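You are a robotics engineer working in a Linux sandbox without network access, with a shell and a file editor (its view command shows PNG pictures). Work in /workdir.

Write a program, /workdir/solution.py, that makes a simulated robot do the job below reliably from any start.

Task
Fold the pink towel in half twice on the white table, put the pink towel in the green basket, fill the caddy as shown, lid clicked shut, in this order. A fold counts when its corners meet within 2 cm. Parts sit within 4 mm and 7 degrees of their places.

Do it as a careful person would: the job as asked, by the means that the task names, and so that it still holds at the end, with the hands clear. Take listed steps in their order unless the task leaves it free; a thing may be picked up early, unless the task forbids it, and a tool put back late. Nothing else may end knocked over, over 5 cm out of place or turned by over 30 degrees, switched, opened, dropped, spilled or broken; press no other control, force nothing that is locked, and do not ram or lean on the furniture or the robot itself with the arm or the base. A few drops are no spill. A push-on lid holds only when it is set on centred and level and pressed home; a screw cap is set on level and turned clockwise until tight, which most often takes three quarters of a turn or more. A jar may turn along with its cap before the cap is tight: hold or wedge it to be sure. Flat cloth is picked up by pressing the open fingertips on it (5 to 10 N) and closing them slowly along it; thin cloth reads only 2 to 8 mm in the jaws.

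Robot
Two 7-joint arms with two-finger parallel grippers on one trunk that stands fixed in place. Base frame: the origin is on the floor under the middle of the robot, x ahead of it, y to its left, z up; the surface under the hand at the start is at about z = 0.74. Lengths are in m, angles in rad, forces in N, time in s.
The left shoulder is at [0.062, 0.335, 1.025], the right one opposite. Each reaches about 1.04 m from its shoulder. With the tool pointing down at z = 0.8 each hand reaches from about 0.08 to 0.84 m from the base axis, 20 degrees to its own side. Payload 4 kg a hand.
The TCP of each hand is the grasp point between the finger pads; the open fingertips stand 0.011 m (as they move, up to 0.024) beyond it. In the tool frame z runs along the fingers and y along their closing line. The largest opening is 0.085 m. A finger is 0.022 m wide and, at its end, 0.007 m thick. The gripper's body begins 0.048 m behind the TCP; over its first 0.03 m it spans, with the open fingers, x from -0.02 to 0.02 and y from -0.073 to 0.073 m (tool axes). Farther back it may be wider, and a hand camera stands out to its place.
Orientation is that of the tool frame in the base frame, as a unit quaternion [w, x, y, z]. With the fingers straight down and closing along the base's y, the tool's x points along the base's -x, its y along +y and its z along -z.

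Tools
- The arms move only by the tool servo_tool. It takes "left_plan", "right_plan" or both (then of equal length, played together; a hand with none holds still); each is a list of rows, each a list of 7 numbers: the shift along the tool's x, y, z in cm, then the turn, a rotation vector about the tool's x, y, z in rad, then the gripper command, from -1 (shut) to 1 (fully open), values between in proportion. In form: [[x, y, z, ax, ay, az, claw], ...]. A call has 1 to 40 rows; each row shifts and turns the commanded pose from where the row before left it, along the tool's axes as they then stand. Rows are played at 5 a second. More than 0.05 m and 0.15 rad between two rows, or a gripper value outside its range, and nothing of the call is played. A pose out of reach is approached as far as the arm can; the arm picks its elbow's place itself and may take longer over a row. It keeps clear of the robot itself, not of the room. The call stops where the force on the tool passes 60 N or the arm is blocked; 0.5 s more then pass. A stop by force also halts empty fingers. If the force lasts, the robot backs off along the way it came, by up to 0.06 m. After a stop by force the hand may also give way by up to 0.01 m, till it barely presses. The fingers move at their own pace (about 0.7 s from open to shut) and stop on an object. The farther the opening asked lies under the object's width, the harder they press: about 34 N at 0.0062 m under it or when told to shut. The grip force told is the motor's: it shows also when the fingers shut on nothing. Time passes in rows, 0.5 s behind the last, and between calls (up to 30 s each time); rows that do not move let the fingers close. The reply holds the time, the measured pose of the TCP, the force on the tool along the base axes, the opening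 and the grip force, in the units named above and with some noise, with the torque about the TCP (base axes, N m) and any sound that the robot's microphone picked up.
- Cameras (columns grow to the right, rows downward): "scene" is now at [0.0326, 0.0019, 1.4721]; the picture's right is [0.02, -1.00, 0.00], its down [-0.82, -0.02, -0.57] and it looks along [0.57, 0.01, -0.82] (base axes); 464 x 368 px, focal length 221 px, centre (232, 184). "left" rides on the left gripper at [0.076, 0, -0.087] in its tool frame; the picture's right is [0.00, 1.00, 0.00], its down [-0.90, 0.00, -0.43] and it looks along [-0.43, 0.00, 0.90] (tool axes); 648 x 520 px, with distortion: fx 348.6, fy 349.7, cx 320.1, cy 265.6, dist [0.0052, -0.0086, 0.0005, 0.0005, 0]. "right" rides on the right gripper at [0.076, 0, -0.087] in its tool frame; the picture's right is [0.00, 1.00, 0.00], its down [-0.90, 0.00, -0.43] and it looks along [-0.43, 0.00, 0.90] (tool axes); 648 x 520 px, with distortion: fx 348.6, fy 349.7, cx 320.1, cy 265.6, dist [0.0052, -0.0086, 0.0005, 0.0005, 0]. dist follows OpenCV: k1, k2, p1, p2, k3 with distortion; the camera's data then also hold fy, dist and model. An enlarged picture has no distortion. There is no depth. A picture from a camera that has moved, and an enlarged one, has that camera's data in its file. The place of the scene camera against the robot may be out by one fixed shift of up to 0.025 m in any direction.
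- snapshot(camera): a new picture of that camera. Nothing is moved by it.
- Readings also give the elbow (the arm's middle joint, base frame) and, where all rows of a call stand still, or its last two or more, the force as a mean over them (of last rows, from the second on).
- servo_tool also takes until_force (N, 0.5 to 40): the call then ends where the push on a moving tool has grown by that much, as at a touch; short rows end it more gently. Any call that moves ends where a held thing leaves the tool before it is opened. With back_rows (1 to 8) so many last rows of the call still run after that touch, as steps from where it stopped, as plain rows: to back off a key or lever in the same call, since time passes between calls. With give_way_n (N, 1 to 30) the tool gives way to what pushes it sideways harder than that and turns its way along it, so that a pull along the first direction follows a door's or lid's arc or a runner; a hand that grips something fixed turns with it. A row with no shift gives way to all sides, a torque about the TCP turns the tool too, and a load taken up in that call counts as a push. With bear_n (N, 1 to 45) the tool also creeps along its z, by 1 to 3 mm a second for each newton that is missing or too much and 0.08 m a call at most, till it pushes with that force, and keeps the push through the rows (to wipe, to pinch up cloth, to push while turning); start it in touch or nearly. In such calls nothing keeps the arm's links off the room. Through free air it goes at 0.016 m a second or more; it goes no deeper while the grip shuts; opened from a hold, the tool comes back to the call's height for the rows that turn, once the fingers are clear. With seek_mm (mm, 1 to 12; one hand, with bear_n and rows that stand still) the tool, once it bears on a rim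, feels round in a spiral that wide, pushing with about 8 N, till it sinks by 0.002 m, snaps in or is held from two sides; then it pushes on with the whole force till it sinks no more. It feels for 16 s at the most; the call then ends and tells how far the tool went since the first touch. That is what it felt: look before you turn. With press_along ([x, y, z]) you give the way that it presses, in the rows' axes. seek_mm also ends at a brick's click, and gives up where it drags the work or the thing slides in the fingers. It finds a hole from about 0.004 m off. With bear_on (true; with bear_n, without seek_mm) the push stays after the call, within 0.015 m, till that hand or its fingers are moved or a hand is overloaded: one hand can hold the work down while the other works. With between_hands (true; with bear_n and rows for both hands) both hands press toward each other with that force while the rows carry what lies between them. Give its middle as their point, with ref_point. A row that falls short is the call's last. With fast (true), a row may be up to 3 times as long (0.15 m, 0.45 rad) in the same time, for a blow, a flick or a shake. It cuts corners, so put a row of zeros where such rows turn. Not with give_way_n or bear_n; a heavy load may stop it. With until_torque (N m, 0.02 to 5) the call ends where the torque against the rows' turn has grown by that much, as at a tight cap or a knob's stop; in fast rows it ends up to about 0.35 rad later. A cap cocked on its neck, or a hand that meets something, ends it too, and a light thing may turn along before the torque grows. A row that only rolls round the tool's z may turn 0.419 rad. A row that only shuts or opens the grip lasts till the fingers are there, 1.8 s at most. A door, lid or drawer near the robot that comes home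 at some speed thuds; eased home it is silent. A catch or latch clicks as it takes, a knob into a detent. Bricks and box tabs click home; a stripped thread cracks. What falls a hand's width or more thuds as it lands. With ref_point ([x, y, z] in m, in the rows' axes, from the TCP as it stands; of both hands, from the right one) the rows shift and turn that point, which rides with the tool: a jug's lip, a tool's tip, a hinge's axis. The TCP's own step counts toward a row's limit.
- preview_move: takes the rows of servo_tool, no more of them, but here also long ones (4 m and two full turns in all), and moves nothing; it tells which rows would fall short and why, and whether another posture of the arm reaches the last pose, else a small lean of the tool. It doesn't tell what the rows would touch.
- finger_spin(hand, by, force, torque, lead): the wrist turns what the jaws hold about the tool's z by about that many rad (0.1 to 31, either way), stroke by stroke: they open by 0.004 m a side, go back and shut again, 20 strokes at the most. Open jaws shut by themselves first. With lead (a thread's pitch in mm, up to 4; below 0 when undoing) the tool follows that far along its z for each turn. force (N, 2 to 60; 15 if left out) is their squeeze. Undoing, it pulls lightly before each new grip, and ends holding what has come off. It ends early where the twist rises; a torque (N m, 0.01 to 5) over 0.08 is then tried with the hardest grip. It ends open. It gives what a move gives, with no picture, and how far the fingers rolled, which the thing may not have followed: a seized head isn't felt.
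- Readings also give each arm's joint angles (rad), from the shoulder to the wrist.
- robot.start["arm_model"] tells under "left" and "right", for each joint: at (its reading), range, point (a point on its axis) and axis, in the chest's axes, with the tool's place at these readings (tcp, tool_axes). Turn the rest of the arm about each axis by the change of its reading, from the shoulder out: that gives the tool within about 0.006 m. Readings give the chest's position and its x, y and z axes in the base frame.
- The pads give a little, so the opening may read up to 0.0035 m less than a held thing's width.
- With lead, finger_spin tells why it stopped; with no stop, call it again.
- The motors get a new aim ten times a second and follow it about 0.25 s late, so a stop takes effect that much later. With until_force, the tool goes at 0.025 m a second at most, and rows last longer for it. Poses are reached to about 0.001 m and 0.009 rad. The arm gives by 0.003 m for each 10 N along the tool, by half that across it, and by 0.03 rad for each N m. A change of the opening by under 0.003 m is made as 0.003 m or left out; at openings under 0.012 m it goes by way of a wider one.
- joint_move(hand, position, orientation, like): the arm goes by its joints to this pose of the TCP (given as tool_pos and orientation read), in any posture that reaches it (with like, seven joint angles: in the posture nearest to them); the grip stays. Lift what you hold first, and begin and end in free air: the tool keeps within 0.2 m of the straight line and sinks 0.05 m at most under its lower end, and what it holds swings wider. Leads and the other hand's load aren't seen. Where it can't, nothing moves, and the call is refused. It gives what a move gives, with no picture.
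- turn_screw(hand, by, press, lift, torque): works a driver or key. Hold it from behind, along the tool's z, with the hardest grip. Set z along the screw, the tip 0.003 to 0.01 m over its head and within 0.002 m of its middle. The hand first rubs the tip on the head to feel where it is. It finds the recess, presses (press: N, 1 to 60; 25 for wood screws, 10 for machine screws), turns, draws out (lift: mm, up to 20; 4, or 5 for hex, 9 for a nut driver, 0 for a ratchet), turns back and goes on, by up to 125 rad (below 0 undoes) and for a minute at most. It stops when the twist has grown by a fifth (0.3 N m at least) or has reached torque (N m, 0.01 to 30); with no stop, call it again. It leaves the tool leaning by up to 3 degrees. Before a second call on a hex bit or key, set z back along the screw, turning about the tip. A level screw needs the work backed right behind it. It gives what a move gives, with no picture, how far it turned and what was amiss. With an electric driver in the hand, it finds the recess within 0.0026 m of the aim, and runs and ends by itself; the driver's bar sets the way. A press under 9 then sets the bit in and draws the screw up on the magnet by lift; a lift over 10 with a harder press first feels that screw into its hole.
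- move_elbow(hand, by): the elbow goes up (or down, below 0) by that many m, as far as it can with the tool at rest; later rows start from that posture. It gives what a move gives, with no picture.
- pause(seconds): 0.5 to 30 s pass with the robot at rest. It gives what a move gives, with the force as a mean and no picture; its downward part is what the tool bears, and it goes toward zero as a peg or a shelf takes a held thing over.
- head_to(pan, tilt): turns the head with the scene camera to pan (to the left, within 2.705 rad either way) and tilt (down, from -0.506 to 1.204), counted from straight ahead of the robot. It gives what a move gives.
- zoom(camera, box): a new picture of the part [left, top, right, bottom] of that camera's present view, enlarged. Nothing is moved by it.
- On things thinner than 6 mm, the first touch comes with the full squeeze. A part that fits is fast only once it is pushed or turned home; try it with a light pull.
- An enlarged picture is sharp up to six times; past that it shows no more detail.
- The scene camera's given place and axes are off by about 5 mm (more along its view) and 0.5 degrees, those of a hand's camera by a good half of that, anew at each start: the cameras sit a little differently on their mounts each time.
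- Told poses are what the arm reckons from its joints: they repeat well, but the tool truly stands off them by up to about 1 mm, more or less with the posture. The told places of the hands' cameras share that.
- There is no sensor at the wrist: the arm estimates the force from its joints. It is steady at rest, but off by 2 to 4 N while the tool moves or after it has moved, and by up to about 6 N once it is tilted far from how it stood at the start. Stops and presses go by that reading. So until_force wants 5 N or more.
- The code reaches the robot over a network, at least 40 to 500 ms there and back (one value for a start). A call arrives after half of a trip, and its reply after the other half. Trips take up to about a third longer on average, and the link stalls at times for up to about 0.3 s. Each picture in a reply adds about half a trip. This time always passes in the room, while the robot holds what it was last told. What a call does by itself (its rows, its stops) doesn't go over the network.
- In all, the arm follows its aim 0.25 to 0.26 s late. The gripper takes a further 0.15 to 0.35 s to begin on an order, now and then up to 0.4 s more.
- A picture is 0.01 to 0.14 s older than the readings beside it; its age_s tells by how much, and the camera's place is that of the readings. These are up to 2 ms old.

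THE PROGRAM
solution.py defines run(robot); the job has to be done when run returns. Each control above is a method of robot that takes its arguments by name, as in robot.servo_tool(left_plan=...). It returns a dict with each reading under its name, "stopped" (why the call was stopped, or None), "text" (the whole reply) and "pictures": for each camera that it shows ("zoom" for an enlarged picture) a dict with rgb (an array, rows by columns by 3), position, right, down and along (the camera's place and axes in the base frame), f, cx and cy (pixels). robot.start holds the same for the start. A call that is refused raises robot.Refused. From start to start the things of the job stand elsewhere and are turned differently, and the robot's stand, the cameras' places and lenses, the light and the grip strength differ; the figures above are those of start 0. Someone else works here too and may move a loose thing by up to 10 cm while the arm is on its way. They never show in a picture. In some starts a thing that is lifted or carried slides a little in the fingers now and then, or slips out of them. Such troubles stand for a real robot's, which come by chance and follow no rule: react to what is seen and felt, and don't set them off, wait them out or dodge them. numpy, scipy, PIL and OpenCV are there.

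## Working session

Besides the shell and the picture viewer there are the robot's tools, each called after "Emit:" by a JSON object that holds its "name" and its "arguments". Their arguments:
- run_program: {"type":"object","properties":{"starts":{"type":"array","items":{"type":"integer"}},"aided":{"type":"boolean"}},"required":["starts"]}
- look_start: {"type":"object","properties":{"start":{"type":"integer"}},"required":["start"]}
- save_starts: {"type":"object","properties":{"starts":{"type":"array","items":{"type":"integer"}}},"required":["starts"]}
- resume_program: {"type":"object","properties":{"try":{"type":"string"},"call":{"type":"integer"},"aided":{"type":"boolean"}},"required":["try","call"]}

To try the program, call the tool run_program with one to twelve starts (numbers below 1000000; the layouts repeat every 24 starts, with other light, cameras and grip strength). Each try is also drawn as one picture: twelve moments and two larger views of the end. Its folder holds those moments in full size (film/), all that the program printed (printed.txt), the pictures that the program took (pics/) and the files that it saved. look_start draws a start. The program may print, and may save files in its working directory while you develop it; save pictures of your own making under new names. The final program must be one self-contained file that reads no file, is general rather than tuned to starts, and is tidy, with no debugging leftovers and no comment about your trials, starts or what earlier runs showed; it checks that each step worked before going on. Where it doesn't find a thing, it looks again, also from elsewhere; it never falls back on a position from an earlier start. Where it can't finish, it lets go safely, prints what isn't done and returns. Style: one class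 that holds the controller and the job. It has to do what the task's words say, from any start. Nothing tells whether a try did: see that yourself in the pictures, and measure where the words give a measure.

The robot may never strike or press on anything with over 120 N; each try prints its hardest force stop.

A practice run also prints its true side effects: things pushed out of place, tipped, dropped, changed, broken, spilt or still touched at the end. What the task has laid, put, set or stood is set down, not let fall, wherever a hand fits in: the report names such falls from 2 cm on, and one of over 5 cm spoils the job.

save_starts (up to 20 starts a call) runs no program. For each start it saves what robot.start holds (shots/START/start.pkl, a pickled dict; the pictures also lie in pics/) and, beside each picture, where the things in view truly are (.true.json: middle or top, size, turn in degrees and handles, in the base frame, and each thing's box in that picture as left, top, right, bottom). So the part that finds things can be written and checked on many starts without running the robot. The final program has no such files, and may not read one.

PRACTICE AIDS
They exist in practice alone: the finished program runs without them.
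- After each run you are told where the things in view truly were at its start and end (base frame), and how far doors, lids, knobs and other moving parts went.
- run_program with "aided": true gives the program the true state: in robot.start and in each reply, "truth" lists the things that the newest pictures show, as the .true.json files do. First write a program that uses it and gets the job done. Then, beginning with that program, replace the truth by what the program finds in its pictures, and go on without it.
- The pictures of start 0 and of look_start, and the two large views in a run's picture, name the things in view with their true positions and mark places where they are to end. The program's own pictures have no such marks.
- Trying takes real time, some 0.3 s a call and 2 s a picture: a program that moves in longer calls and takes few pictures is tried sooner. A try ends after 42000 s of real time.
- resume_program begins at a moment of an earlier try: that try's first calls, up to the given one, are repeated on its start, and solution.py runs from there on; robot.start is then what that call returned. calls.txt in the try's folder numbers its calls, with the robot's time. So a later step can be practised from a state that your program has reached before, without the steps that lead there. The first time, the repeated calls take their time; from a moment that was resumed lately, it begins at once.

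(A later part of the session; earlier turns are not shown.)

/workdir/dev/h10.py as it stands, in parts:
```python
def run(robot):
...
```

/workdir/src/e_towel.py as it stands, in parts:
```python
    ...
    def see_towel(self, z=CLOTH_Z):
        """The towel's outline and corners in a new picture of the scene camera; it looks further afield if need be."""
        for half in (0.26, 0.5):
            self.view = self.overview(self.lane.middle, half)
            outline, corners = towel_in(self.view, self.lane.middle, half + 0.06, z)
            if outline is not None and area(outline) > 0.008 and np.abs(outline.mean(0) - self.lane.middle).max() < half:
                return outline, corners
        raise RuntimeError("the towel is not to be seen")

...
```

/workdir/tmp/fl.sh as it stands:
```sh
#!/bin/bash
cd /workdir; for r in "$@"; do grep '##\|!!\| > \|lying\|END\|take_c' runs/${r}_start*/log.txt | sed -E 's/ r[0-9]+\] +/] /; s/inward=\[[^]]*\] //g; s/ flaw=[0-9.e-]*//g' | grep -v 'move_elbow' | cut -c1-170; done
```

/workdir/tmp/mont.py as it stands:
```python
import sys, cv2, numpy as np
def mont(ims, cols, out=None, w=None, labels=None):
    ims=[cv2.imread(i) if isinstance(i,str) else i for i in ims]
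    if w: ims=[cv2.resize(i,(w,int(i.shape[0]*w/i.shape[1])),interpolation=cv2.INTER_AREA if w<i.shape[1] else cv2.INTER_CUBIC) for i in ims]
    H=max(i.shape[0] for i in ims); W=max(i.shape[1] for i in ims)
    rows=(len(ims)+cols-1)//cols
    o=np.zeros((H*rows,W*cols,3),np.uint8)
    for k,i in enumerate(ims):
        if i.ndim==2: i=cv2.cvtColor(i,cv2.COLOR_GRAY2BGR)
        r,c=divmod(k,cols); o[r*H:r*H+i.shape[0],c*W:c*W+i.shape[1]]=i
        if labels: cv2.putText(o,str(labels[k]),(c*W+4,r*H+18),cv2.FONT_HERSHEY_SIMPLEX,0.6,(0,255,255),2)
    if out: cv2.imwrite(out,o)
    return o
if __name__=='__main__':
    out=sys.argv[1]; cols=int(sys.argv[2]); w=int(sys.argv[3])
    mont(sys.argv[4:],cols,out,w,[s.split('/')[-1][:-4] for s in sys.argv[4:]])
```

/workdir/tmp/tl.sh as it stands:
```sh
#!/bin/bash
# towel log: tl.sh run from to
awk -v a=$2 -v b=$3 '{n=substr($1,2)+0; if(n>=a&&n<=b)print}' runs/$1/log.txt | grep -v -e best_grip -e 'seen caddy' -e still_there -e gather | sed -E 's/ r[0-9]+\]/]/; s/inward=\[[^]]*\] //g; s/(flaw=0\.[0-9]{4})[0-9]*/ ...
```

Emit:
{"name": "run_program", "arguments": {"starts": [0,3,6,8,10,12,17,18], "aided": true}}

```text
start 0: the program ran to its end; ended at 781 s after 312 calls; force stops 0; side effects: none; picture: runs/046_start0/film.png
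truly, at the start (base frame, m): pink towel middle [0.487, -0.048, 0.757], its own corners [[0.515, -0.036, 0.743], [0.418, 0.044, 0.744], [0.443, -0.177, 0.743], [0.621, -0.115, 0.744]], 42% lying open; white table top [0.73, -0.31, 0.74], turned -90.0 degrees; green basket top [0.473, 0.22, 0.744], turned -94.0 degrees; wash caddy middle [0.661, -0.01, 0.758], turned -83.0 degrees; blue soap dish middle [0.439, -0.246, 0.754], turned -102.0 degrees; yellow soap middle [0.416, -0.356, 0.757], turned -102.0 degrees; red tooth mug middle [0.657, -0.263, 0.788], turned 134.0 degrees; toothpaste tube middle [0.496, -0.453, 0.802], turned -17.0 degrees; wooden comb middle [0.559, -0.389, 0.819], turned -102.0 degrees; orange toothbrush middle [0.61, -0.415, 0.833], turned -102.0 degrees; soap dish lid middle [0.532, -0.256, 0.755], turned -96.0 degrees; grey toiletries tray middle [0.521, -0.319, 0.762], turned -102.0 degrees; green basket middle [0.473, 0.22, 0.76], turned -94.0 degrees; wash caddy leaflet middle [0.867, -0.018, 0.873], turned -95.0 degrees
truly, at the end (base frame, m): pink towel middle [0.461, 0.082, 0.788], its own corners [[0.436, 0.109, 0.753], [0.438, 0.096, 0.756], [0.43, 0.153, 0.767], [0.422, 0.119, 0.788]], 14% lying open; white table top [0.73, -0.31, 0.74], turned -90.0 degrees; green basket top [0.468, 0.203, 0.744], turned -89.0 degrees; wash caddy middle [0.435, -0.66, 0.758], turned -90.0 degrees; blue soap dish middle [0.439, -0.246, 0.754], turned -102.0 degrees; yellow soap middle [0.416, -0.356, 0.757], turned -102.0 degrees; red tooth mug middle [0.585, -0.58, 0.784], turned 45.0 degrees; toothpaste tube middle [0.496, -0.453, 0.802], turned -17.0 degrees; wooden comb middle [0.558, -0.388, 0.819], turned -102.0 degrees; orange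 toothbrush middle [0.61, -0.415, 0.833], turned -102.0 degrees; soap dish lid middle [0.532, -0.256, 0.755], turned -96.0 degrees; green basket middle [0.468, 0.203, 0.76], turned -89.0 degrees; grey toiletries tray middle [0.521, -0.319, 0.762], turned -102.0 degrees
Starting again with the towel: the fold is not even
Starting again with the towel: the towel's opposite corner does not lie free
Starting again with the towel: next sample
Starting again with the towel: the towel's opposite corner does not lie free
END SystemError('enough')

start 3: the program ran to its end; ended at 791 s after 296 calls; force stops 0; side effects: none; picture: runs/046_start3/film.png
truly, at the start (base frame, m): pink towel middle [0.555, 0.229, 0.773], its own corners [[0.596, 0.264, 0.755], [0.495, 0.32, 0.744], [0.494, 0.099, 0.743], [0.672, 0.168, 0.744]], 38% lying open; white table top [0.78, -0.11, 0.74], turned -90.0 degrees; green basket top [0.515, 0.506, 0.744], turned -96.0 degrees; wash caddy middle [0.633, 0.239, 0.758], turned -142.0 degrees; blue soap dish middle [0.451, -0.083, 0.754], turned -87.0 degrees; yellow soap middle [0.458, -0.196, 0.757], turned -87.0 degrees; red tooth mug middle [0.59, 0.034, 0.784], turned 170.0 degrees; toothpaste tube middle [0.521, -0.236, 0.806], turned 159.0 degrees; wooden comb middle [0.606, -0.189, 0.819], turned -87.0 degrees; orange toothbrush middle [0.661, -0.2, 0.833], turned -87.0 degrees; soap dish lid middle [0.566, -0.083, 0.755], turned 63.0 degrees; grey toiletries tray middle [0.549, -0.132, 0.762], turned -87.0 degrees; green basket middle [0.515, 0.506, 0.76], turned -96.0 degrees; wash caddy leaflet middle [0.89, 0.142, 0.873], turned -92.0 degrees
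truly, at the end (base frame, m): pink towel middle [0.511, 0.389, 0.78], its own corners [[0.464, 0.43, 0.781], [0.545, 0.306, 0.743], [0.476, 0.353, 0.743], [0.451, 0.473, 0.749]], 20% lying open; white table top [0.78, -0.11, 0.74], turned -90.0 degrees; green basket top [0.515, 0.506, 0.744], turned -96.0 degrees; wash caddy middle [0.479, -0.468, 0.758], turned -90.0 degrees; blue soap dish middle [0.441, -0.072, 0.754], turned -85.0 degrees; yellow soap middle [0.451, -0.185, 0.757], turned -85.0 degrees; red tooth mug middle [0.631, -0.384, 0.784], turned 41.0 degrees; toothpaste tube middle [0.515, -0.223, 0.806], turned 160.0 degrees; wooden comb middle [0.601, -0.175, 0.819], turned -85.0 degrees; orange toothbrush middle [0.654, -0.186, 0.833], turned -90.0 degrees; soap dish lid middle [0.557, -0.069, 0.755], turned 64.0 degrees; green basket middle [0.515, 0.506, 0.76], turned -96.0 degrees; grey toiletries tray middle [0.541, -0.119, 0.762], turned -85.0 degrees
Starting again with the towel: the towel's opposite corner does not lie free
Starting again with the towel: the towel slipped
Starting again with the towel: the towel's opposite corner does not lie free
Trying again: the towel slipped
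Starting again with the towel: the towel's opposite corner does not lie free
Starting again with the towel: the fold is not even
Starting again with the towel: the towel's opposite corner does not lie free
END SystemError('enough')

start 6: the program ran to its end; ended at 748 s after 338 calls; force stops 0; side effects: none; picture: runs/046_start6/film.png
truly, at the start (base frame, m): pink towel middle [0.543, 0.031, 0.758], its own corners [[0.572, 0.041, 0.743], [0.478, 0.12, 0.744], [0.476, -0.103, 0.743], [0.619, -0.069, 0.789]], 40% lying open; white table top [0.78, -0.26, 0.74], turned -90.0 degrees; green basket top [0.507, 0.388, 0.744], turned -86.0 degrees; wash caddy middle [0.665, 0.043, 0.758], turned 90.0 degrees; blue soap dish middle [0.462, -0.223, 0.754], turned -87.0 degrees; yellow soap middle [0.467, -0.336, 0.757], turned -87.0 degrees; red tooth mug middle [0.678, -0.228, 0.788], turned -132.0 degrees; toothpaste tube middle [0.547, -0.334, 0.806], turned -87.0 degrees; wooden comb middle [0.616, -0.331, 0.819], turned -87.0 degrees; orange toothbrush middle [0.67, -0.343, 0.833], turned -87.0 degrees; soap dish lid middle [0.558, -0.252, 0.755], turned 24.0 degrees; grey toiletries tray middle [0.559, -0.274, 0.762], turned -87.0 degrees; green basket middle [0.507, 0.388, 0.76], turned -86.0 degrees
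truly, at the end (base frame, m): pink towel middle [0.538, 0.164, 0.754], its own corners [[0.44, 0.19, 0.743], [0.465, 0.183, 0.766], [0.471, 0.224, 0.751], [0.44, 0.195, 0.75]], 27% lying open; green basket top [0.508, 0.386, 0.744], turned -86.0 degrees; wash caddy middle [0.469, -0.618, 0.758], turned -90.0 degrees; blue soap dish middle [0.462, -0.223, 0.754], turned -87.0 degrees; yellow soap middle [0.467, -0.336, 0.757], turned -87.0 degrees; red tooth mug middle [0.678, -0.228, 0.788], turned -132.0 degrees; toothpaste tube middle [0.547, -0.334, 0.806], turned -87.0 degrees; wooden comb middle [0.616, -0.331, 0.819], turned -87.0 degrees; orange toothbrush middle [0.67, -0.343, 0.833], turned -87.0 degrees; soap dish lid middle [0.558, -0.252, 0.755], turned 24.0 degrees; green basket middle [0.508, 0.386, 0.76], turned -86.0 degrees; grey toiletries tray middle [0.559, -0.274, 0.762], turned -87.0 degrees
Trying again: the caddy slipped
Starting again with the towel: the towel slipped
Starting again with the towel: the towel's opposite corner does not lie free
Starting again with the towel: next sample
Starting again with the towel: the towel's opposite corner does not lie free
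Starting again with the towel: next sample
END SystemError('enough')

start 8: the program ran to its end; ended at 759 s after 345 calls; force stops 0; side effects: none; picture: runs/046_start8/film.png
truly, at the start (base frame, m): pink towel middle [0.6, -0.011, 0.763], its own corners [[0.637, -0.004, 0.743], [0.524, 0.063, 0.746], [0.547, -0.153, 0.773], [0.712, -0.018, 0.749]], 35% lying open; white table top [0.78, -0.31, 0.74], turned -90.0 degrees; green basket top [0.522, 0.251, 0.744], turned -90.0 degrees; wash caddy middle [0.65, -0.106, 0.758], turned 11.0 degrees; blue soap dish middle [0.487, -0.288, 0.754], turned -99.0 degrees; yellow soap middle [0.47, -0.4, 0.757], turned -99.0 degrees; red tooth mug middle [0.67, -0.316, 0.788], turned -99.0 degrees; toothpaste tube middle [0.695, -0.406, 0.806], turned -43.0 degrees; wooden comb middle [0.616, -0.424, 0.819], turned -99.0 degrees; orange toothbrush middle [0.667, -0.448, 0.833], turned -99.0 degrees; soap dish lid middle [0.576, -0.302, 0.755], turned -99.0 degrees; grey toiletries tray middle [0.573, -0.357, 0.762], turned -99.0 degrees; green basket middle [0.522, 0.251, 0.76], turned -90.0 degrees
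truly, at the end (base frame, m): pink towel middle [0.571, 0.026, 0.76], its own corners [[0.498, 0.038, 0.793], [0.484, 0.079, 0.746], [0.503, 0.094, 0.768], [0.512, 0.071, 0.803]], 24% lying open; white table top [0.78, -0.31, 0.74], turned -90.0 degrees; green basket top [0.524, 0.269, 0.744], turned -91.0 degrees; wash caddy middle [0.487, -0.699, 0.758], turned -90.0 degrees; blue soap dish middle [0.487, -0.288, 0.754], turned -99.0 degrees; yellow soap middle [0.47, -0.4, 0.757], turned -99.0 degrees; red tooth mug middle [0.635, -0.617, 0.784], turned 126.0 degrees; toothpaste tube middle [0.695, -0.406, 0.806], turned -43.0 degrees; wooden comb middle [0.616, -0.424, 0.819], turned -99.0 degrees; orange toothbrush middle [0.667, -0.448, 0.833], turned -99.0 degrees; soap dish lid middle [0.576, -0.302, 0.755], turned -99.0 degrees; green basket middle [0.524, 0.269, 0.76], turned -91.0 degrees; grey toiletries tray middle [0.573, -0.357, 0.762], turned -99.0 degrees; wash caddy leaflet middle [0.906, -0.089, 0.873], turned -88.0 degrees
Trying again: the towel's corner is gone
Trying again: the towel's corner is gone
Starting again with the towel: the towel's opposite corner does not lie free
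Starting again with the towel: the folded towel's edges are not to be seen
Starting again with the towel: the towel's opposite corner does not lie free
Starting again with the towel: the towel's opposite corner does not lie free
Starting again with the towel: next sample
END SystemError('enough')

start 10: the program ran to its end; ended at 795 s after 351 calls; force stops 0; side effects: pressed on the robot itself with the arm or base; picture: runs/046_start10/film.png
truly, at the start (base frame, m): pink towel middle [0.49, 0.111, 0.757], its own corners [[0.523, 0.123, 0.743], [0.433, 0.209, 0.745], [0.421, -0.016, 0.743], [0.603, 0.004, 0.745]], 42% lying open; white table top [0.73, -0.21, 0.74], turned -90.0 degrees; green basket top [0.456, 0.418, 0.744], turned -91.0 degrees; wash caddy middle [0.614, 0.115, 0.758], turned 109.0 degrees; blue soap dish middle [0.403, -0.202, 0.754], turned -85.0 degrees; yellow soap middle [0.414, -0.314, 0.757], turned -85.0 degrees; red tooth mug middle [0.616, -0.162, 0.788], turned 39.0 degrees; toothpaste tube middle [0.601, -0.075, 0.802], turned 174.0 degrees; wooden comb middle [0.557, -0.303, 0.819], turned -85.0 degrees; orange toothbrush middle [0.617, -0.312, 0.833], turned -85.0 degrees; soap dish lid middle [0.496, -0.223, 0.755], turned -169.0 degrees; grey toiletries tray middle [0.503, -0.248, 0.762], turned -85.0 degrees; green basket middle [0.456, 0.418, 0.76], turned -91.0 degrees
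truly, at the end (base frame, m): pink towel middle [0.491, 0.175, 0.756], its own corners [[0.421, 0.249, 0.769], [0.442, 0.254, 0.764], [0.409, 0.174, 0.793], [0.426, 0.251, 0.743]], 25% lying open; white table top [0.73, -0.21, 0.74], turned -90.0 degrees; green basket top [0.456, 0.418, 0.744], turned -91.0 degrees; wash caddy middle [0.42, -0.59, 0.758], turned -90.0 degrees; blue soap dish middle [0.403, -0.202, 0.754], turned -85.0 degrees; yellow soap middle [0.414, -0.314, 0.757], turned -85.0 degrees; red tooth mug middle [0.569, -0.51, 0.784], turned -96.0 degrees; toothpaste tube middle [0.57, -0.609, 0.802], turned 90.0 degrees; wooden comb middle [0.557, -0.303, 0.819], turned -85.0 degrees; orange toothbrush middle [0.617, -0.312, 0.833], turned -85.0 degrees; soap dish lid middle [0.496, -0.223, 0.755], turned -169.0 degrees; green basket middle [0.456, 0.418, 0.76], turned -91.0 degrees; grey toiletries tray middle [0.503, -0.248, 0.762], turned -85.0 degrees
Starting again with the towel: the towel's left edge is not to be seen
Starting again with the towel: the towel's opposite corner does not lie free
Starting again with the towel: the towel's opposite corner does not lie free
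Starting again with the towel: the towel did not open into a triangle
Starting again with the towel: next sample
END SystemError('enough')

start 12: the program ran to its end; ended at 737 s after 284 calls; force stops 0; side effects: none; picture: runs/046_start12/film.png
truly, at the start (base frame, m): pink towel middle [0.442, 0.003, 0.757], its own corners [[0.473, 0.017, 0.743], [0.373, 0.091, 0.745], [0.355, -0.139, 0.743], [0.563, -0.077, 0.767]], 46% lying open; white table top [0.68, -0.31, 0.74], turned -90.0 degrees; green basket top [0.409, 0.326, 0.744], turned -93.0 degrees; wash caddy middle [0.586, 0.012, 0.758], turned -77.0 degrees; blue soap dish middle [0.369, -0.267, 0.754], turned -91.0 degrees; yellow soap middle [0.366, -0.38, 0.757], turned -91.0 degrees; red tooth mug middle [0.492, -0.17, 0.784], turned 160.0 degrees; toothpaste tube middle [0.446, -0.397, 0.806], turned -92.0 degrees; wooden comb middle [0.514, -0.386, 0.819], turned -91.0 degrees; orange toothbrush middle [0.568, -0.402, 0.833], turned -91.0 degrees; soap dish lid middle [0.539, -0.298, 0.755], turned -55.0 degrees; grey toiletries tray middle [0.462, -0.325, 0.762], turned -91.0 degrees; green basket middle [0.409, 0.326, 0.76], turned -93.0 degrees; wash caddy leaflet middle [0.797, -0.068, 0.873], turned -88.0 degrees
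truly, at the end (base frame, m): pink towel middle [0.537, -0.011, 0.75], its own corners [[0.504, 0.011, 0.743], [0.382, 0.094, 0.746], [0.558, 0.091, 0.751], [0.624, -0.146, 0.746]], 52% lying open; white table top [0.68, -0.31, 0.74], turned -90.0 degrees; green basket top [0.409, 0.326, 0.744], turned -93.0 degrees; wash caddy middle [0.41, -0.665, 0.758], turned -90.0 degrees; blue soap dish middle [0.369, -0.267, 0.754], turned -91.0 degrees; yellow soap middle [0.366, -0.38, 0.757], turned -91.0 degrees; red tooth mug middle [0.56, -0.592, 0.784], turned 47.0 degrees; toothpaste tube middle [0.446, -0.397, 0.806], turned -92.0 degrees; wooden comb middle [0.514, -0.386, 0.819], turned -91.0 degrees; orange toothbrush middle [0.568, -0.402, 0.833], turned -91.0 degrees; soap dish lid middle [0.539, -0.298, 0.755], turned -55.0 degrees; wash caddy leaflet middle [0.797, -0.068, 0.873], turned -88.0 degrees; grey toiletries tray middle [0.462, -0.325, 0.762], turned -91.0 degrees; green basket middle [0.409, 0.326, 0.76], turned -93.0 degrees
Starting again with the towel: next sample
Starting again with the towel: the towel's opposite corner does not lie free
Starting again with the towel: the towel's opposite corner does not lie free
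Starting again with the towel: the towel could not be carried: stopped in row 2 (left hand): the arm was blocked; the commanded pose is now the measured one
Starting again with the towel: the towel does not come to lie flat and free
END SystemError('enough')

start 17: the program ran to its end; ended at 761 s after 331 calls; force stops 0; side effects: none; picture: runs/046_start17/film.png
truly, at the start (base frame, m): pink towel middle [0.439, 0.3, 0.766], its own corners [[0.467, 0.307, 0.743], [0.375, 0.383, 0.743], [0.346, 0.163, 0.743], [0.566, 0.212, 0.771]], 44% lying open; white table top [0.68, -0.01, 0.74], turned -90.0 degrees; green basket top [0.41, 0.602, 0.744], turned -91.0 degrees; wash caddy middle [0.53, 0.271, 0.758], turned 7.0 degrees; blue soap dish middle [0.379, 0.006, 0.754], turned -85.0 degrees; yellow soap middle [0.389, -0.107, 0.757], turned -85.0 degrees; red tooth mug middle [0.598, -0.033, 0.788], turned 126.0 degrees; toothpaste tube middle [0.469, 0.131, 0.802], turned -131.0 degrees; wooden comb middle [0.537, -0.096, 0.819], turned -85.0 degrees; orange toothbrush middle [0.592, -0.107, 0.833], turned -85.0 degrees; soap dish lid middle [0.469, 0.013, 0.755], turned -85.0 degrees; green basket middle [0.41, 0.602, 0.76], turned -91.0 degrees; grey toiletries tray middle [0.479, -0.041, 0.762], turned -85.0 degrees
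truly, at the end (base frame, m): pink towel middle [0.376, 0.452, 0.776], its own corners [[0.379, 0.432, 0.743], [0.338, 0.515, 0.753], [0.427, 0.538, 0.747], [0.345, 0.454, 0.743]], 23% lying open; white table top [0.68, -0.01, 0.74], turned -90.0 degrees; green basket top [0.41, 0.602, 0.744], turned -91.0 degrees; wash caddy middle [0.41, -0.376, 0.758], turned -90.0 degrees; blue soap dish middle [0.379, 0.006, 0.754], turned -85.0 degrees; yellow soap middle [0.389, -0.107, 0.757], turned -85.0 degrees; red tooth mug middle [0.598, -0.033, 0.788], turned 126.0 degrees; toothpaste tube middle [0.565, -0.298, 0.802], turned 90.0 degrees; wooden comb middle [0.537, -0.096, 0.819], turned -85.0 degrees; orange toothbrush middle [0.592, -0.107, 0.833], turned -85.0 degrees; soap dish lid middle [0.469, 0.013, 0.755], turned -85.0 degrees; green basket middle [0.41, 0.602, 0.76], turned -91.0 degrees
Starting again with the towel: the towel's corner could not be gripped
Starting again with the towel: the towel's corner could not be gripped
Starting again with the towel: the towel's opposite corner does not lie free
Starting again with the towel: next sample
Starting again with the towel: the towel's opposite corner does not lie free
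Starting again with the towel: the towel's opposite corner does not lie free
END SystemError('enough')

start 18: the program ran to its end; ended at 742 s after 277 calls; force stops 0; side effects: none; picture: runs/046_start18/film.png
truly, at the start (base frame, m): pink towel middle [0.543, 0.298, 0.765], its own corners [[0.577, 0.303, 0.743], [0.478, 0.378, 0.746], [0.502, 0.167, 0.743], [0.661, 0.222, 0.787]], 36% lying open; white table top [0.78, -0.01, 0.74], turned -90.0 degrees; green basket top [0.526, 0.603, 0.744], turned -88.0 degrees; wash caddy middle [0.624, 0.263, 0.758], turned -139.0 degrees; blue soap dish middle [0.459, 0.071, 0.754], turned -90.0 degrees; yellow soap middle [0.459, -0.042, 0.757], turned -90.0 degrees; red tooth mug middle [0.675, 0.056, 0.788], turned 46.0 degrees; toothpaste tube middle [0.522, -0.077, 0.806], turned 20.0 degrees; wooden comb middle [0.607, -0.044, 0.819], turned -90.0 degrees; orange toothbrush middle [0.661, -0.059, 0.833], turned -90.0 degrees; soap dish lid middle [0.549, 0.071, 0.755], turned -90.0 degrees; green basket middle [0.526, 0.603, 0.76], turned -88.0 degrees; grey toiletries tray middle [0.554, 0.016, 0.762], turned -90.0 degrees
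truly, at the end (base frame, m): pink towel middle [0.491, 0.489, 0.774], its own corners [[0.575, 0.503, 0.747], [0.522, 0.548, 0.747], [0.482, 0.506, 0.747], [0.494, 0.466, 0.747]], 23% lying open; white table top [0.78, -0.01, 0.74], turned -90.0 degrees; green basket top [0.523, 0.607, 0.744], turned -88.0 degrees; wash caddy middle [0.485, -0.326, 0.758], turned -90.0 degrees; blue soap dish middle [0.459, 0.072, 0.754], turned -90.0 degrees; yellow soap middle [0.459, -0.04, 0.757], turned -90.0 degrees; red tooth mug middle [0.634, -0.243, 0.784], turned -67.0 degrees; toothpaste tube middle [0.521, -0.076, 0.806], turned 20.0 degrees; wooden comb middle [0.6, -0.043, 0.819], turned -90.0 degrees; orange toothbrush middle [0.661, -0.058, 0.833], turned -90.0 degrees; soap dish lid middle [0.549, 0.072, 0.755], turned -90.0 degrees; green basket middle [0.523, 0.607, 0.76], turned -88.0 degrees
Trying again: the towel's corner could not be gripped
Starting again with the towel: the towel's opposite corner does not lie free
Starting again with the towel: the towel did not open into a triangle
Starting again with the towel: the towel's opposite corner does not lie free
Starting again with the towel: the towel's opposite corner does not lie free
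Starting again with the towel: the towel's opposite corner does not lie free
Starting again with the towel: the towel's opposite corner does not lie free
Starting again with the towel: the towel's opposite corner does not lie free
END SystemError('enough')
```

```bash
cd /workdir; for d in runs/046_start*; do echo == $d; grep '##\|!!\|lying' $d/log.txt | sed -E 's/ r[0-9]+\]/]/; s/  +/ /g; s/RuntimeError//' | grep -v 'spread_out\|second_fold\|first_fold' | cut -c1-130; done
```

```text
== runs/046_start0
[104 254s] ## skew 0.01 slack 0.004 W [0.135 0.132]
[128 304s] ## fold1 D-A [6 18 2] C-B [-17 33 8] AB 259
[135 324s] !! folded_shape ('the fold is not even')
[202 506s] ## skew 0.005 slack 0.014 W [0.13 0.127]
[226 556s] ## fold1 D-A [-5 -17 8] C-B [4 5 20] AB 258
[243 597s] lying_half [0.4231 0.1117] 0.1315 [136.6 158.2]
[245 599s] lying_half [0.423 0.1127] 0.1302 [127.2 148.9]
[247 601s] lying_half [0.423 0.1129] 0.1317 [137.6 120.3]
[249 602s] lying_half [0.423 0.1128] 0.1294 [125.8 132.1]
[251 604s] lying_half [0.4231 0.1121] 0.1903 [129.1 121.4]
[268 638s] ## fold2 A [0.421 0.119 0.743] D C B [-2 -14 7] [2 24 0] [13 -11 44] spread 38
[283 687s] ## basket A [0.404 0.361 0.754] D C B [-3 -15 2] [-7 10 5] [-25 -61 4] spread 73
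== runs/046_start10
[113 258s] ## skew 0.005 slack 0.004 W [0.13 0.127]
[135 298s] ## fold1 D-A [-24 -9 16] C-B [-7 4 24] AB 257
[152 338s] lying_half [0.3755 0.1709] 0.2476 [133.1 143.4]
[154 339s] lying_half [0.3454 0.1789] 0.1473 [136.8 130.9]
[156 341s] lying_half [0.316 0.2285] -0.1398 [137.8 135]
[158 343s] !! lying_half ("the towel's left edge is not to be seen")
[242 559s] !! upper_corner ('the towel did not open into a triangle')
[286 680s] ## skew 0.01 slack 0.014 W [0.135 0.132]
[308 717s] ## fold1 D-A [-2 -3 28] C-B [-7 16 11] AB 259
[325 757s] lying_half [0.4155 0.2132] 0.07049 [146.5 145.7]
[327 759s] lying_half [0.4155 0.2135] 0.0764 [115.7 150]
[329 760s] lying_half [0.4155 0.2136] 0.08443 [124.3 128.2]
[331 761s] lying_half [0.4155 0.2137] 0.08438 [139.5 124]
[333 763s] lying_half [0.4152 0.2177] 0.05604 [122.7 127.9]
[350 793s] ## fold2 A [0.426 0.251 0.743] D C B [-5 -2 26] [16 3 21] [-17 -77 50] spread 87
== runs/046_start12
[92 236s] ## skew 0.01 slack 0.004 W [0.135 0.132]
[114 277s] ## fold1 D-A [-1 1 8] C-B [6 11 15] AB 258
[131 323s] lying_half [0.32 0.0731] 0.1953 [159.7 135.6]
[133 325s] lying_half [0.32 0.0736] 0.1866 [146 141.9]
[135 326s] lying_half [0.3201 0.0728] 0.1895 [137.2 132.3]
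[137 328s] lying_half [0.3201 0.0728] 0.19 [135.3 132.9]
[139 330s] lying_half [0.32 0.0733] 0.2116 [126.6 126.7]
[152 359s] ## fold2 A [0.323 0.077 0.743] D C B [-1 4 8] [41 37 9] [20 1 21] spread 55
[233 592s] !! carry ('the towel could not be carried: stopped in row 2 (left hand): the arm was blocked; the commanded pose is now
[279 722s] !! hang_and_lay ('the towel does not come to lie flat and free')
== runs/046_start17
[99 219s] !! take_corners ("the towel's corner could not be gripped")
[136 283s] !! take_corners ("the towel's corner could not be gripped")
[202 459s] ## skew 0.005 slack 0.014 W [0.135 0.132]
[226 498s] ## fold1 D-A [-1 -3 6] C-B [-8 14 10] AB 259
[243 536s] lying_half [0.3438 0.3597] 0.04683 [152.8 128.4]
[245 537s] lying_half [0.3438 0.3587] 0.05527 [142.6 131]
[247 538s] lying_half [0.3438 0.3588] 0.06064 [135.9 131.2]
[249 540s] lying_half [0.3437 0.361] 0.06381 [126.2 131.2]
[266 575s] ## fold2 A [0.357 0.375 0.744] D C B [0 2 7] [7 12 16] [4 -19 12] spread 31
[281 618s] ## basket A [0.331 0.655 0.747] D C B [-4 1 5] [6 21 5] [-15 -36 2] spread 61
== runs/046_start18
[66 131s] !! take_corners ("the towel's corner could not be gripped")
[66 131s] !! lift_by ("the towel's corner could not be gripped")
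[136 344s] !! upper_corner ('the towel did not open into a triangle')
== runs/046_start3
[116 301s] !! carry ('the towel slipped')
[116 301s] !! hang_and_lay ('the towel slipped')
[161 430s] !! carry ('the towel slipped')
[161 430s] !! lift_by ('the towel slipped')
[227 619s] ## skew 0.01 slack 0.014 W [0.13 0.127]
[251 672s] ## fold1 D-A [2 9 35] C-B [-12 31 -1] AB 256
[258 692s] !! folded_shape ('the fold is not even')
== runs/046_start6
[83 185s] !! carry ('the towel slipped')
[83 185s] !! trail ('the towel slipped')
[149 350s] ## skew 0.005 slack 0.004 W [0.13 0.127]
[171 390s] ## fold1 D-A [2 3 15] C-B [-1 17 9] AB 258
[188 432s] lying_half [0.4449 0.1781] 0.04008 [155.7 128.2]
[190 433s] lying_half [0.4449 0.1787] 0.03138 [151.7 124.5]
[192 434s] lying_half [0.4449 0.1784] 0.04035 [138.2 127.6]
[194 435s] lying_half [0.4449 0.1783] 0.0444 [128 125.9]
[196 437s] lying_half [0.4449 0.1781] 0.05689 [124.3 123]
[213 468s] ## fold2 A [0.443 0.183 0.743] D C B [-1 3 7] [34 33 7] [22 9 29] spread 47
[273 628s] ## skew 0.01 slack 0.014 W [0.135 0.132]
[295 669s] ## fold1 D-A [1 4 7] C-B [-1 18 10] AB 258
[312 710s] lying_half [0.4461 0.1797] 0.0212 [140.6 122.3]
[314 711s] lying_half [0.4461 0.1814] -2.587e-05 [142.3 119.5]
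[316 712s] lying_half [0.4461 0.1808] 0.006761 [132 133.3]
[318 713s] lying_half [0.4461 0.1808] 0.004025 [132.8 134.2]
[320 715s] lying_half [0.4461 0.1871] 0.07571 [131.1 117]
[337 746s] ## fold2 A [0.44 0.19 0.743] D C B [0 5 7] [31 34 8] [25 -7 23] spread 46
== runs/046_start8
[50 102s] !! seen_anew ("the towel's corner is gone")
[50 102s] !! take_corners ("the towel's corner is gone")
[50 102s] !! lift_by ("the towel's corner is gone")
[56 114s] !! seen_anew ("the towel's corner is gone")
[56 114s] !! take_corners ("the towel's corner is gone")
[56 114s] !! lift_by ("the towel's corner is gone")
[134 307s] ## skew 0.01 slack 0.004 W [0.135 0.132]
[156 344s] ## fold1 D-A [3 9 5] C-B [-7 20 5] AB 260
[173 382s] lying_half [0.4633 0.0768] -0.04051 [179.1 116.4]
[175 383s] lying_half [0.4633 0.0772] -0.04583 [158.8 110.1]
[177 384s] lying_half [0.4633 0.0778] -0.04564 [156.6 114.7]
[179 389s] lying_half [0.4633 0.0772] -0.049 [159.2 145]
[181 391s] lying_half [0.4636 0.0832] 0.002062 [160.8 114.9]
[194 418s] !! check_corners ("the folded towel's edges are not to be seen")
[282 641s] ## skew 0.005 slack 0.014 W [0.13 0.127]
[306 687s] ## fold1 D-A [18 5 34] C-B [-5 27 5] AB 258
[323 727s] lying_half [0.4865 0.0669] -0.08124 [136.7 147]
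[325 728s] lying_half [0.4866 0.0675] -0.08264 [131.4 115.9]
[327 730s] lying_half [0.4865 0.0673] -0.07981 [127.2 133.3]
[329 731s] lying_half [0.4865 0.0672] -0.08274 [128.4 125.4]
[331 732s] lying_half [0.4865 0.0672] -0.04913 [123.9 113.7]
[344 757s] ## fold2 A [0.484 0.079 0.746] D C B [19 15 22] [28 -8 57] [14 -41 47] spread 56
```

```bash
cd /workdir; python3 - <<'E'
import glob,subprocess
fs=[]
for st,a,b,c in ((12,114,137,152),(6,171,194,213),(17,226,247,266),(0,226,249,268)):
    L=sorted(glob.glob('runs/046_start%d/my/*.png'%st)); num=lambda f:int(f.split('/')[-1][:3])
    fs+=[[f for f in L if num(f)==a][0],[f for f in L if num(f)>a and 'lying' in f][0],[f for f in L if num(f)==b+2][0],[f for f in L if num(f)<c and 'corner_view' in f or num(f)<c and 'view2' in f][-1]]
subprocess.run(['python3','tmp/mont.py','tmp/m.png','4','375']+fs)
E
```

```text
(no output)
```

View /workdir/tmp/m.png

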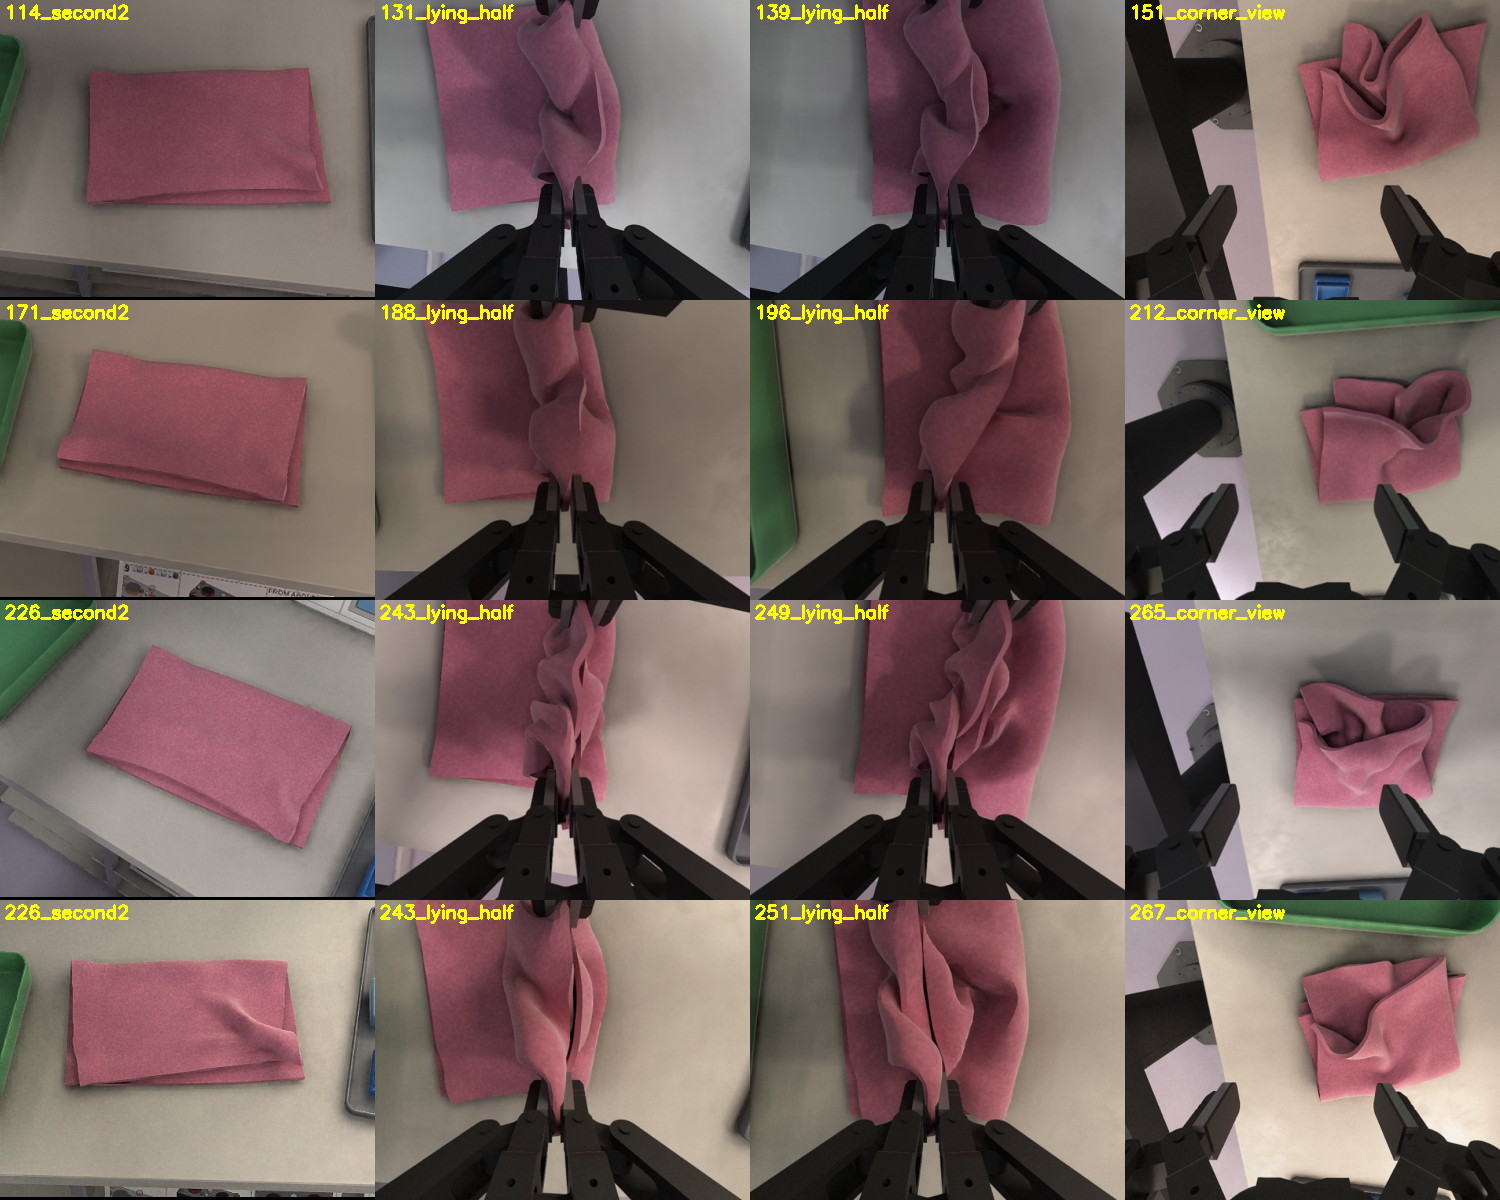

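```bash
cd /workdir && for x in "12 118 152" "6 175 213" "17 230 266" "0 230 268"; do set -- $x; echo == $1; bash tmp/tl.sh 046_start$1 $2 $3 200 | grep 'take_c\|carry\|TOWEL\|folded_sh' | sed -E 's/ top.*//; s/ flaw=[0-9.e-]*//g' | head -14| cut -c1-190; done
```

```text
== 12
[118 288s] TOWEL [0.367 -0.149 0.759] [0.328 0.097 0.751] [0.329 0.096 0.743] [0.361 -0.16 0.744]
[121 297s] folded_shape ([0.5025 0.1211] [0.5343 -0.14] [0.3286 0.0987] [0.3609 -0.1639])
[129 320s] take_corners {left:<tip=[0.5206 -0.1382] angle=1.831> right:<tip=[0.3629 -0.1622] angle=1.536>} gaps (0.006 0.0044) ([0.4977 -0.1264 0.7402] [0.386 -0.1407 0.7432])
[130 323s] carry (0.0036 0.004) ([0.4785 -0.0038 0.7976] [0.3713 -0.0186 0.7967])
[131 323s] TOWEL [0.36 -0.021 0.819] [0.322 0.077 0.751] [0.323 0.073 0.743] [0.347 -0.023 0.805]
[132 325s] carry (0.0036 0.004) ([0.4707 0.0111 0.7944] [0.3642 -0.0103 0.7952])
[133 325s] TOWEL [0.353 -0.013 0.817] [0.322 0.077 0.751] [0.323 0.073 0.743] [0.34 -0.016 0.804]
[134 326s] carry (0.0036 0.004) ([0.4671 0.0265 0.795] [0.36 0.0091 0.7953])
[135 326s] TOWEL [0.349 0.007 0.817] [0.322 0.077 0.751] [0.323 0.073 0.743] [0.336 0.004 0.803]
[136 328s] carry (0.0036 0.004) ([0.4679 0.0273 0.7946] [0.3604 0.0115 0.7944])
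[137 328s] TOWEL [0.349 0.009 0.816] [0.322 0.077 0.751] [0.323 0.073 0.743] [0.336 0.006 0.803]
[138 330s] carry (0.0036 0.004) ([0.4686 0.0522 0.7642] [0.3564 0.0354 0.7642])
[139 330s] TOWEL [0.345 0.033 0.786] [0.322 0.079 0.751] [0.323 0.075 0.743] [0.332 0.03 0.772]
[148 350s] TOWEL [0.364 0.114 0.752] [0.322 0.081 0.751] [0.323 0.077 0.743] [0.343 0.078 0.764]
== 6
[175 401s] TOWEL [0.452 -0.046 0.752] [0.458 0.198 0.758] [0.456 0.195 0.743] [0.453 -0.063 0.743]
[178 410s] folded_shape ([0.6304 0.2017] [0.6338 -0.0631] [0.4529 0.1985] [0.4515 -0.0674])
[186 429s] take_corners {left:<tip=[0.6148 -0.0596] angle=1.817> right:<tip=[0.4535 -0.0653] angle=1.526>} gaps (0.0084 0.0076) ([0.5931 -0.0477 0.7432] [0.483 -0.0463 0.7437])
[187 432s] carry (0.0076 0.0064) ([0.5901 0.0801 0.7933] [0.4821 0.0769 0.7961])
[188 432s] TOWEL [0.471 0.078 0.813] [0.449 0.184 0.749] [0.449 0.181 0.743] [0.464 0.078 0.792]
[189 433s] carry (0.0076 0.0064) ([0.5865 0.0944 0.7952] [0.4792 0.0895 0.7953])
[190 433s] TOWEL [0.468 0.09 0.812] [0.449 0.184 0.749] [0.449 0.181 0.743] [0.462 0.09 0.791]
[191 434s] carry (0.0076 0.0068) ([0.5854 0.0883 0.7949] [0.4792 0.1094 0.7941])
[192 434s] TOWEL [0.468 0.11 0.811] [0.449 0.184 0.749] [0.449 0.181 0.743] [0.462 0.11 0.79]
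[193 435s] carry (0.0076 0.0068) ([0.5852 0.0915 0.7942] [0.4799 0.1236 0.7945])
[194 435s] TOWEL [0.469 0.124 0.811] [0.449 0.184 0.749] [0.449 0.181 0.743] [0.463 0.124 0.79]
[195 437s] carry (0.0076 0.0072) ([0.5919 0.1126 0.7644] [0.4788 0.1429 0.765])
[196 437s] TOWEL [0.468 0.144 0.782] [0.448 0.185 0.75] [0.449 0.181 0.743] [0.464 0.141 0.759]
[205 456s] TOWEL [0.477 0.216 0.75] [0.442 0.186 0.75] [0.443 0.183 0.743] [0.465 0.192 0.772]
== 17
[230 508s] TOWEL [0.365 0.129 0.753] [0.341 0.369 0.75] [0.342 0.372 0.744] [0.373 0.115 0.743]
[233 516s] folded_shape ([0.5138 0.3961] [0.5386 0.1343] [0.3424 0.373] [0.371 0.1115])
[241 533s] take_corners {left:<tip=[0.5278 0.1343] angle=1.662> right:<tip=[0.3746 0.116] angle=1.693>} gaps (0.0081 0.0064) ([0.5067 0.1454 0.7426] [0.3968 0.1405 0.7438])
[242 536s] carry (0.0076 0.0064) ([0.4846 0.2665 0.7939] [0.3809 0.2528 0.7958])
[243 536s] TOWEL [0.36 0.251 0.808] [0.35 0.361 0.75] [0.35 0.359 0.744] [0.356 0.247 0.811]
[244 537s] carry (0.0076 0.0064) ([0.4812 0.2767 0.7954] [0.3758 0.2703 0.7966])
[245 537s] TOWEL [0.355 0.269 0.809] [0.35 0.362 0.75] [0.35 0.359 0.744] [0.351 0.265 0.812]
[246 538s] carry (0.0076 0.0064) ([0.4813 0.2747 0.7938] [0.3747 0.2829 0.7944])
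[247 538s] TOWEL [0.354 0.282 0.807] [0.35 0.362 0.75] [0.35 0.359 0.744] [0.35 0.277 0.81]
[248 540s] carry (0.0076 0.0064) ([0.4832 0.2985 0.7651] [0.374 0.3078 0.7644])
[249 540s] TOWEL [0.353 0.306 0.777] [0.352 0.365 0.75] [0.351 0.362 0.744] [0.35 0.302 0.78]
[258 562s] TOWEL [0.364 0.387 0.76] [0.357 0.377 0.751] [0.357 0.375 0.744] [0.361 0.356 0.756]
== 0
[230 566s] TOWEL [0.424 0.125 0.744] [0.439 -0.133 0.746] [0.443 -0.128 0.766] [0.419 0.108 0.752]
[233 576s] folded_shape ([0.5985 0.1397] [0.604 -0.1226] [0.4224 0.1278] [0.4376 -0.134])
[241 594s] take_corners {left:<tip=[0.5935 -0.1208] angle=1.603> right:<tip=[0.4381 -0.1286] angle=1.529>} gaps (0.0041 0.0043) ([0.5724 -0.1079 0.7403] [0.4624 -0.1064 0.743])
[242 597s] carry (0.0036 0.0043) ([0.5586 0.0122 0.7959] [0.4541 0.0065 0.7967])
[243 597s] TOWEL [0.419 0.111 0.744] [0.434 0.006 0.818] [0.433 0.006 0.824] [0.416 0.097 0.752]
[244 599s] carry (0.0036 0.0043) ([0.567 0.0393 0.7946] [0.4625 0.0252 0.796])
[245 599s] TOWEL [0.419 0.111 0.744] [0.442 0.023 0.817] [0.442 0.023 0.823] [0.416 0.097 0.751]
[246 601s] carry (0.0036 0.0043) ([0.5637 0.0601 0.795] [0.4623 0.0235 0.7941])
[247 601s] TOWEL [0.419 0.111 0.744] [0.442 0.02 0.815] [0.441 0.02 0.821] [0.416 0.097 0.751]
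[248 602s] carry (0.0036 0.0043) ([0.5664 0.0513 0.7944] [0.46 0.0333 0.7941])
[249 602s] TOWEL [0.419 0.111 0.744] [0.44 0.031 0.816] [0.439 0.031 0.822] [0.416 0.098 0.752]
[250 604s] carry (0.0036 0.0043) ([0.5658 0.0809 0.7644] [0.4591 0.0527 0.7649])
[251 604s] TOWEL [0.418 0.11 0.743] [0.439 0.05 0.786] [0.439 0.05 0.792] [0.416 0.096 0.751]
[260 624s] TOWEL [0.421 0.119 0.743] [0.434 0.108 0.787] [0.423 0.143 0.743] [0.419 0.105 0.75]
```

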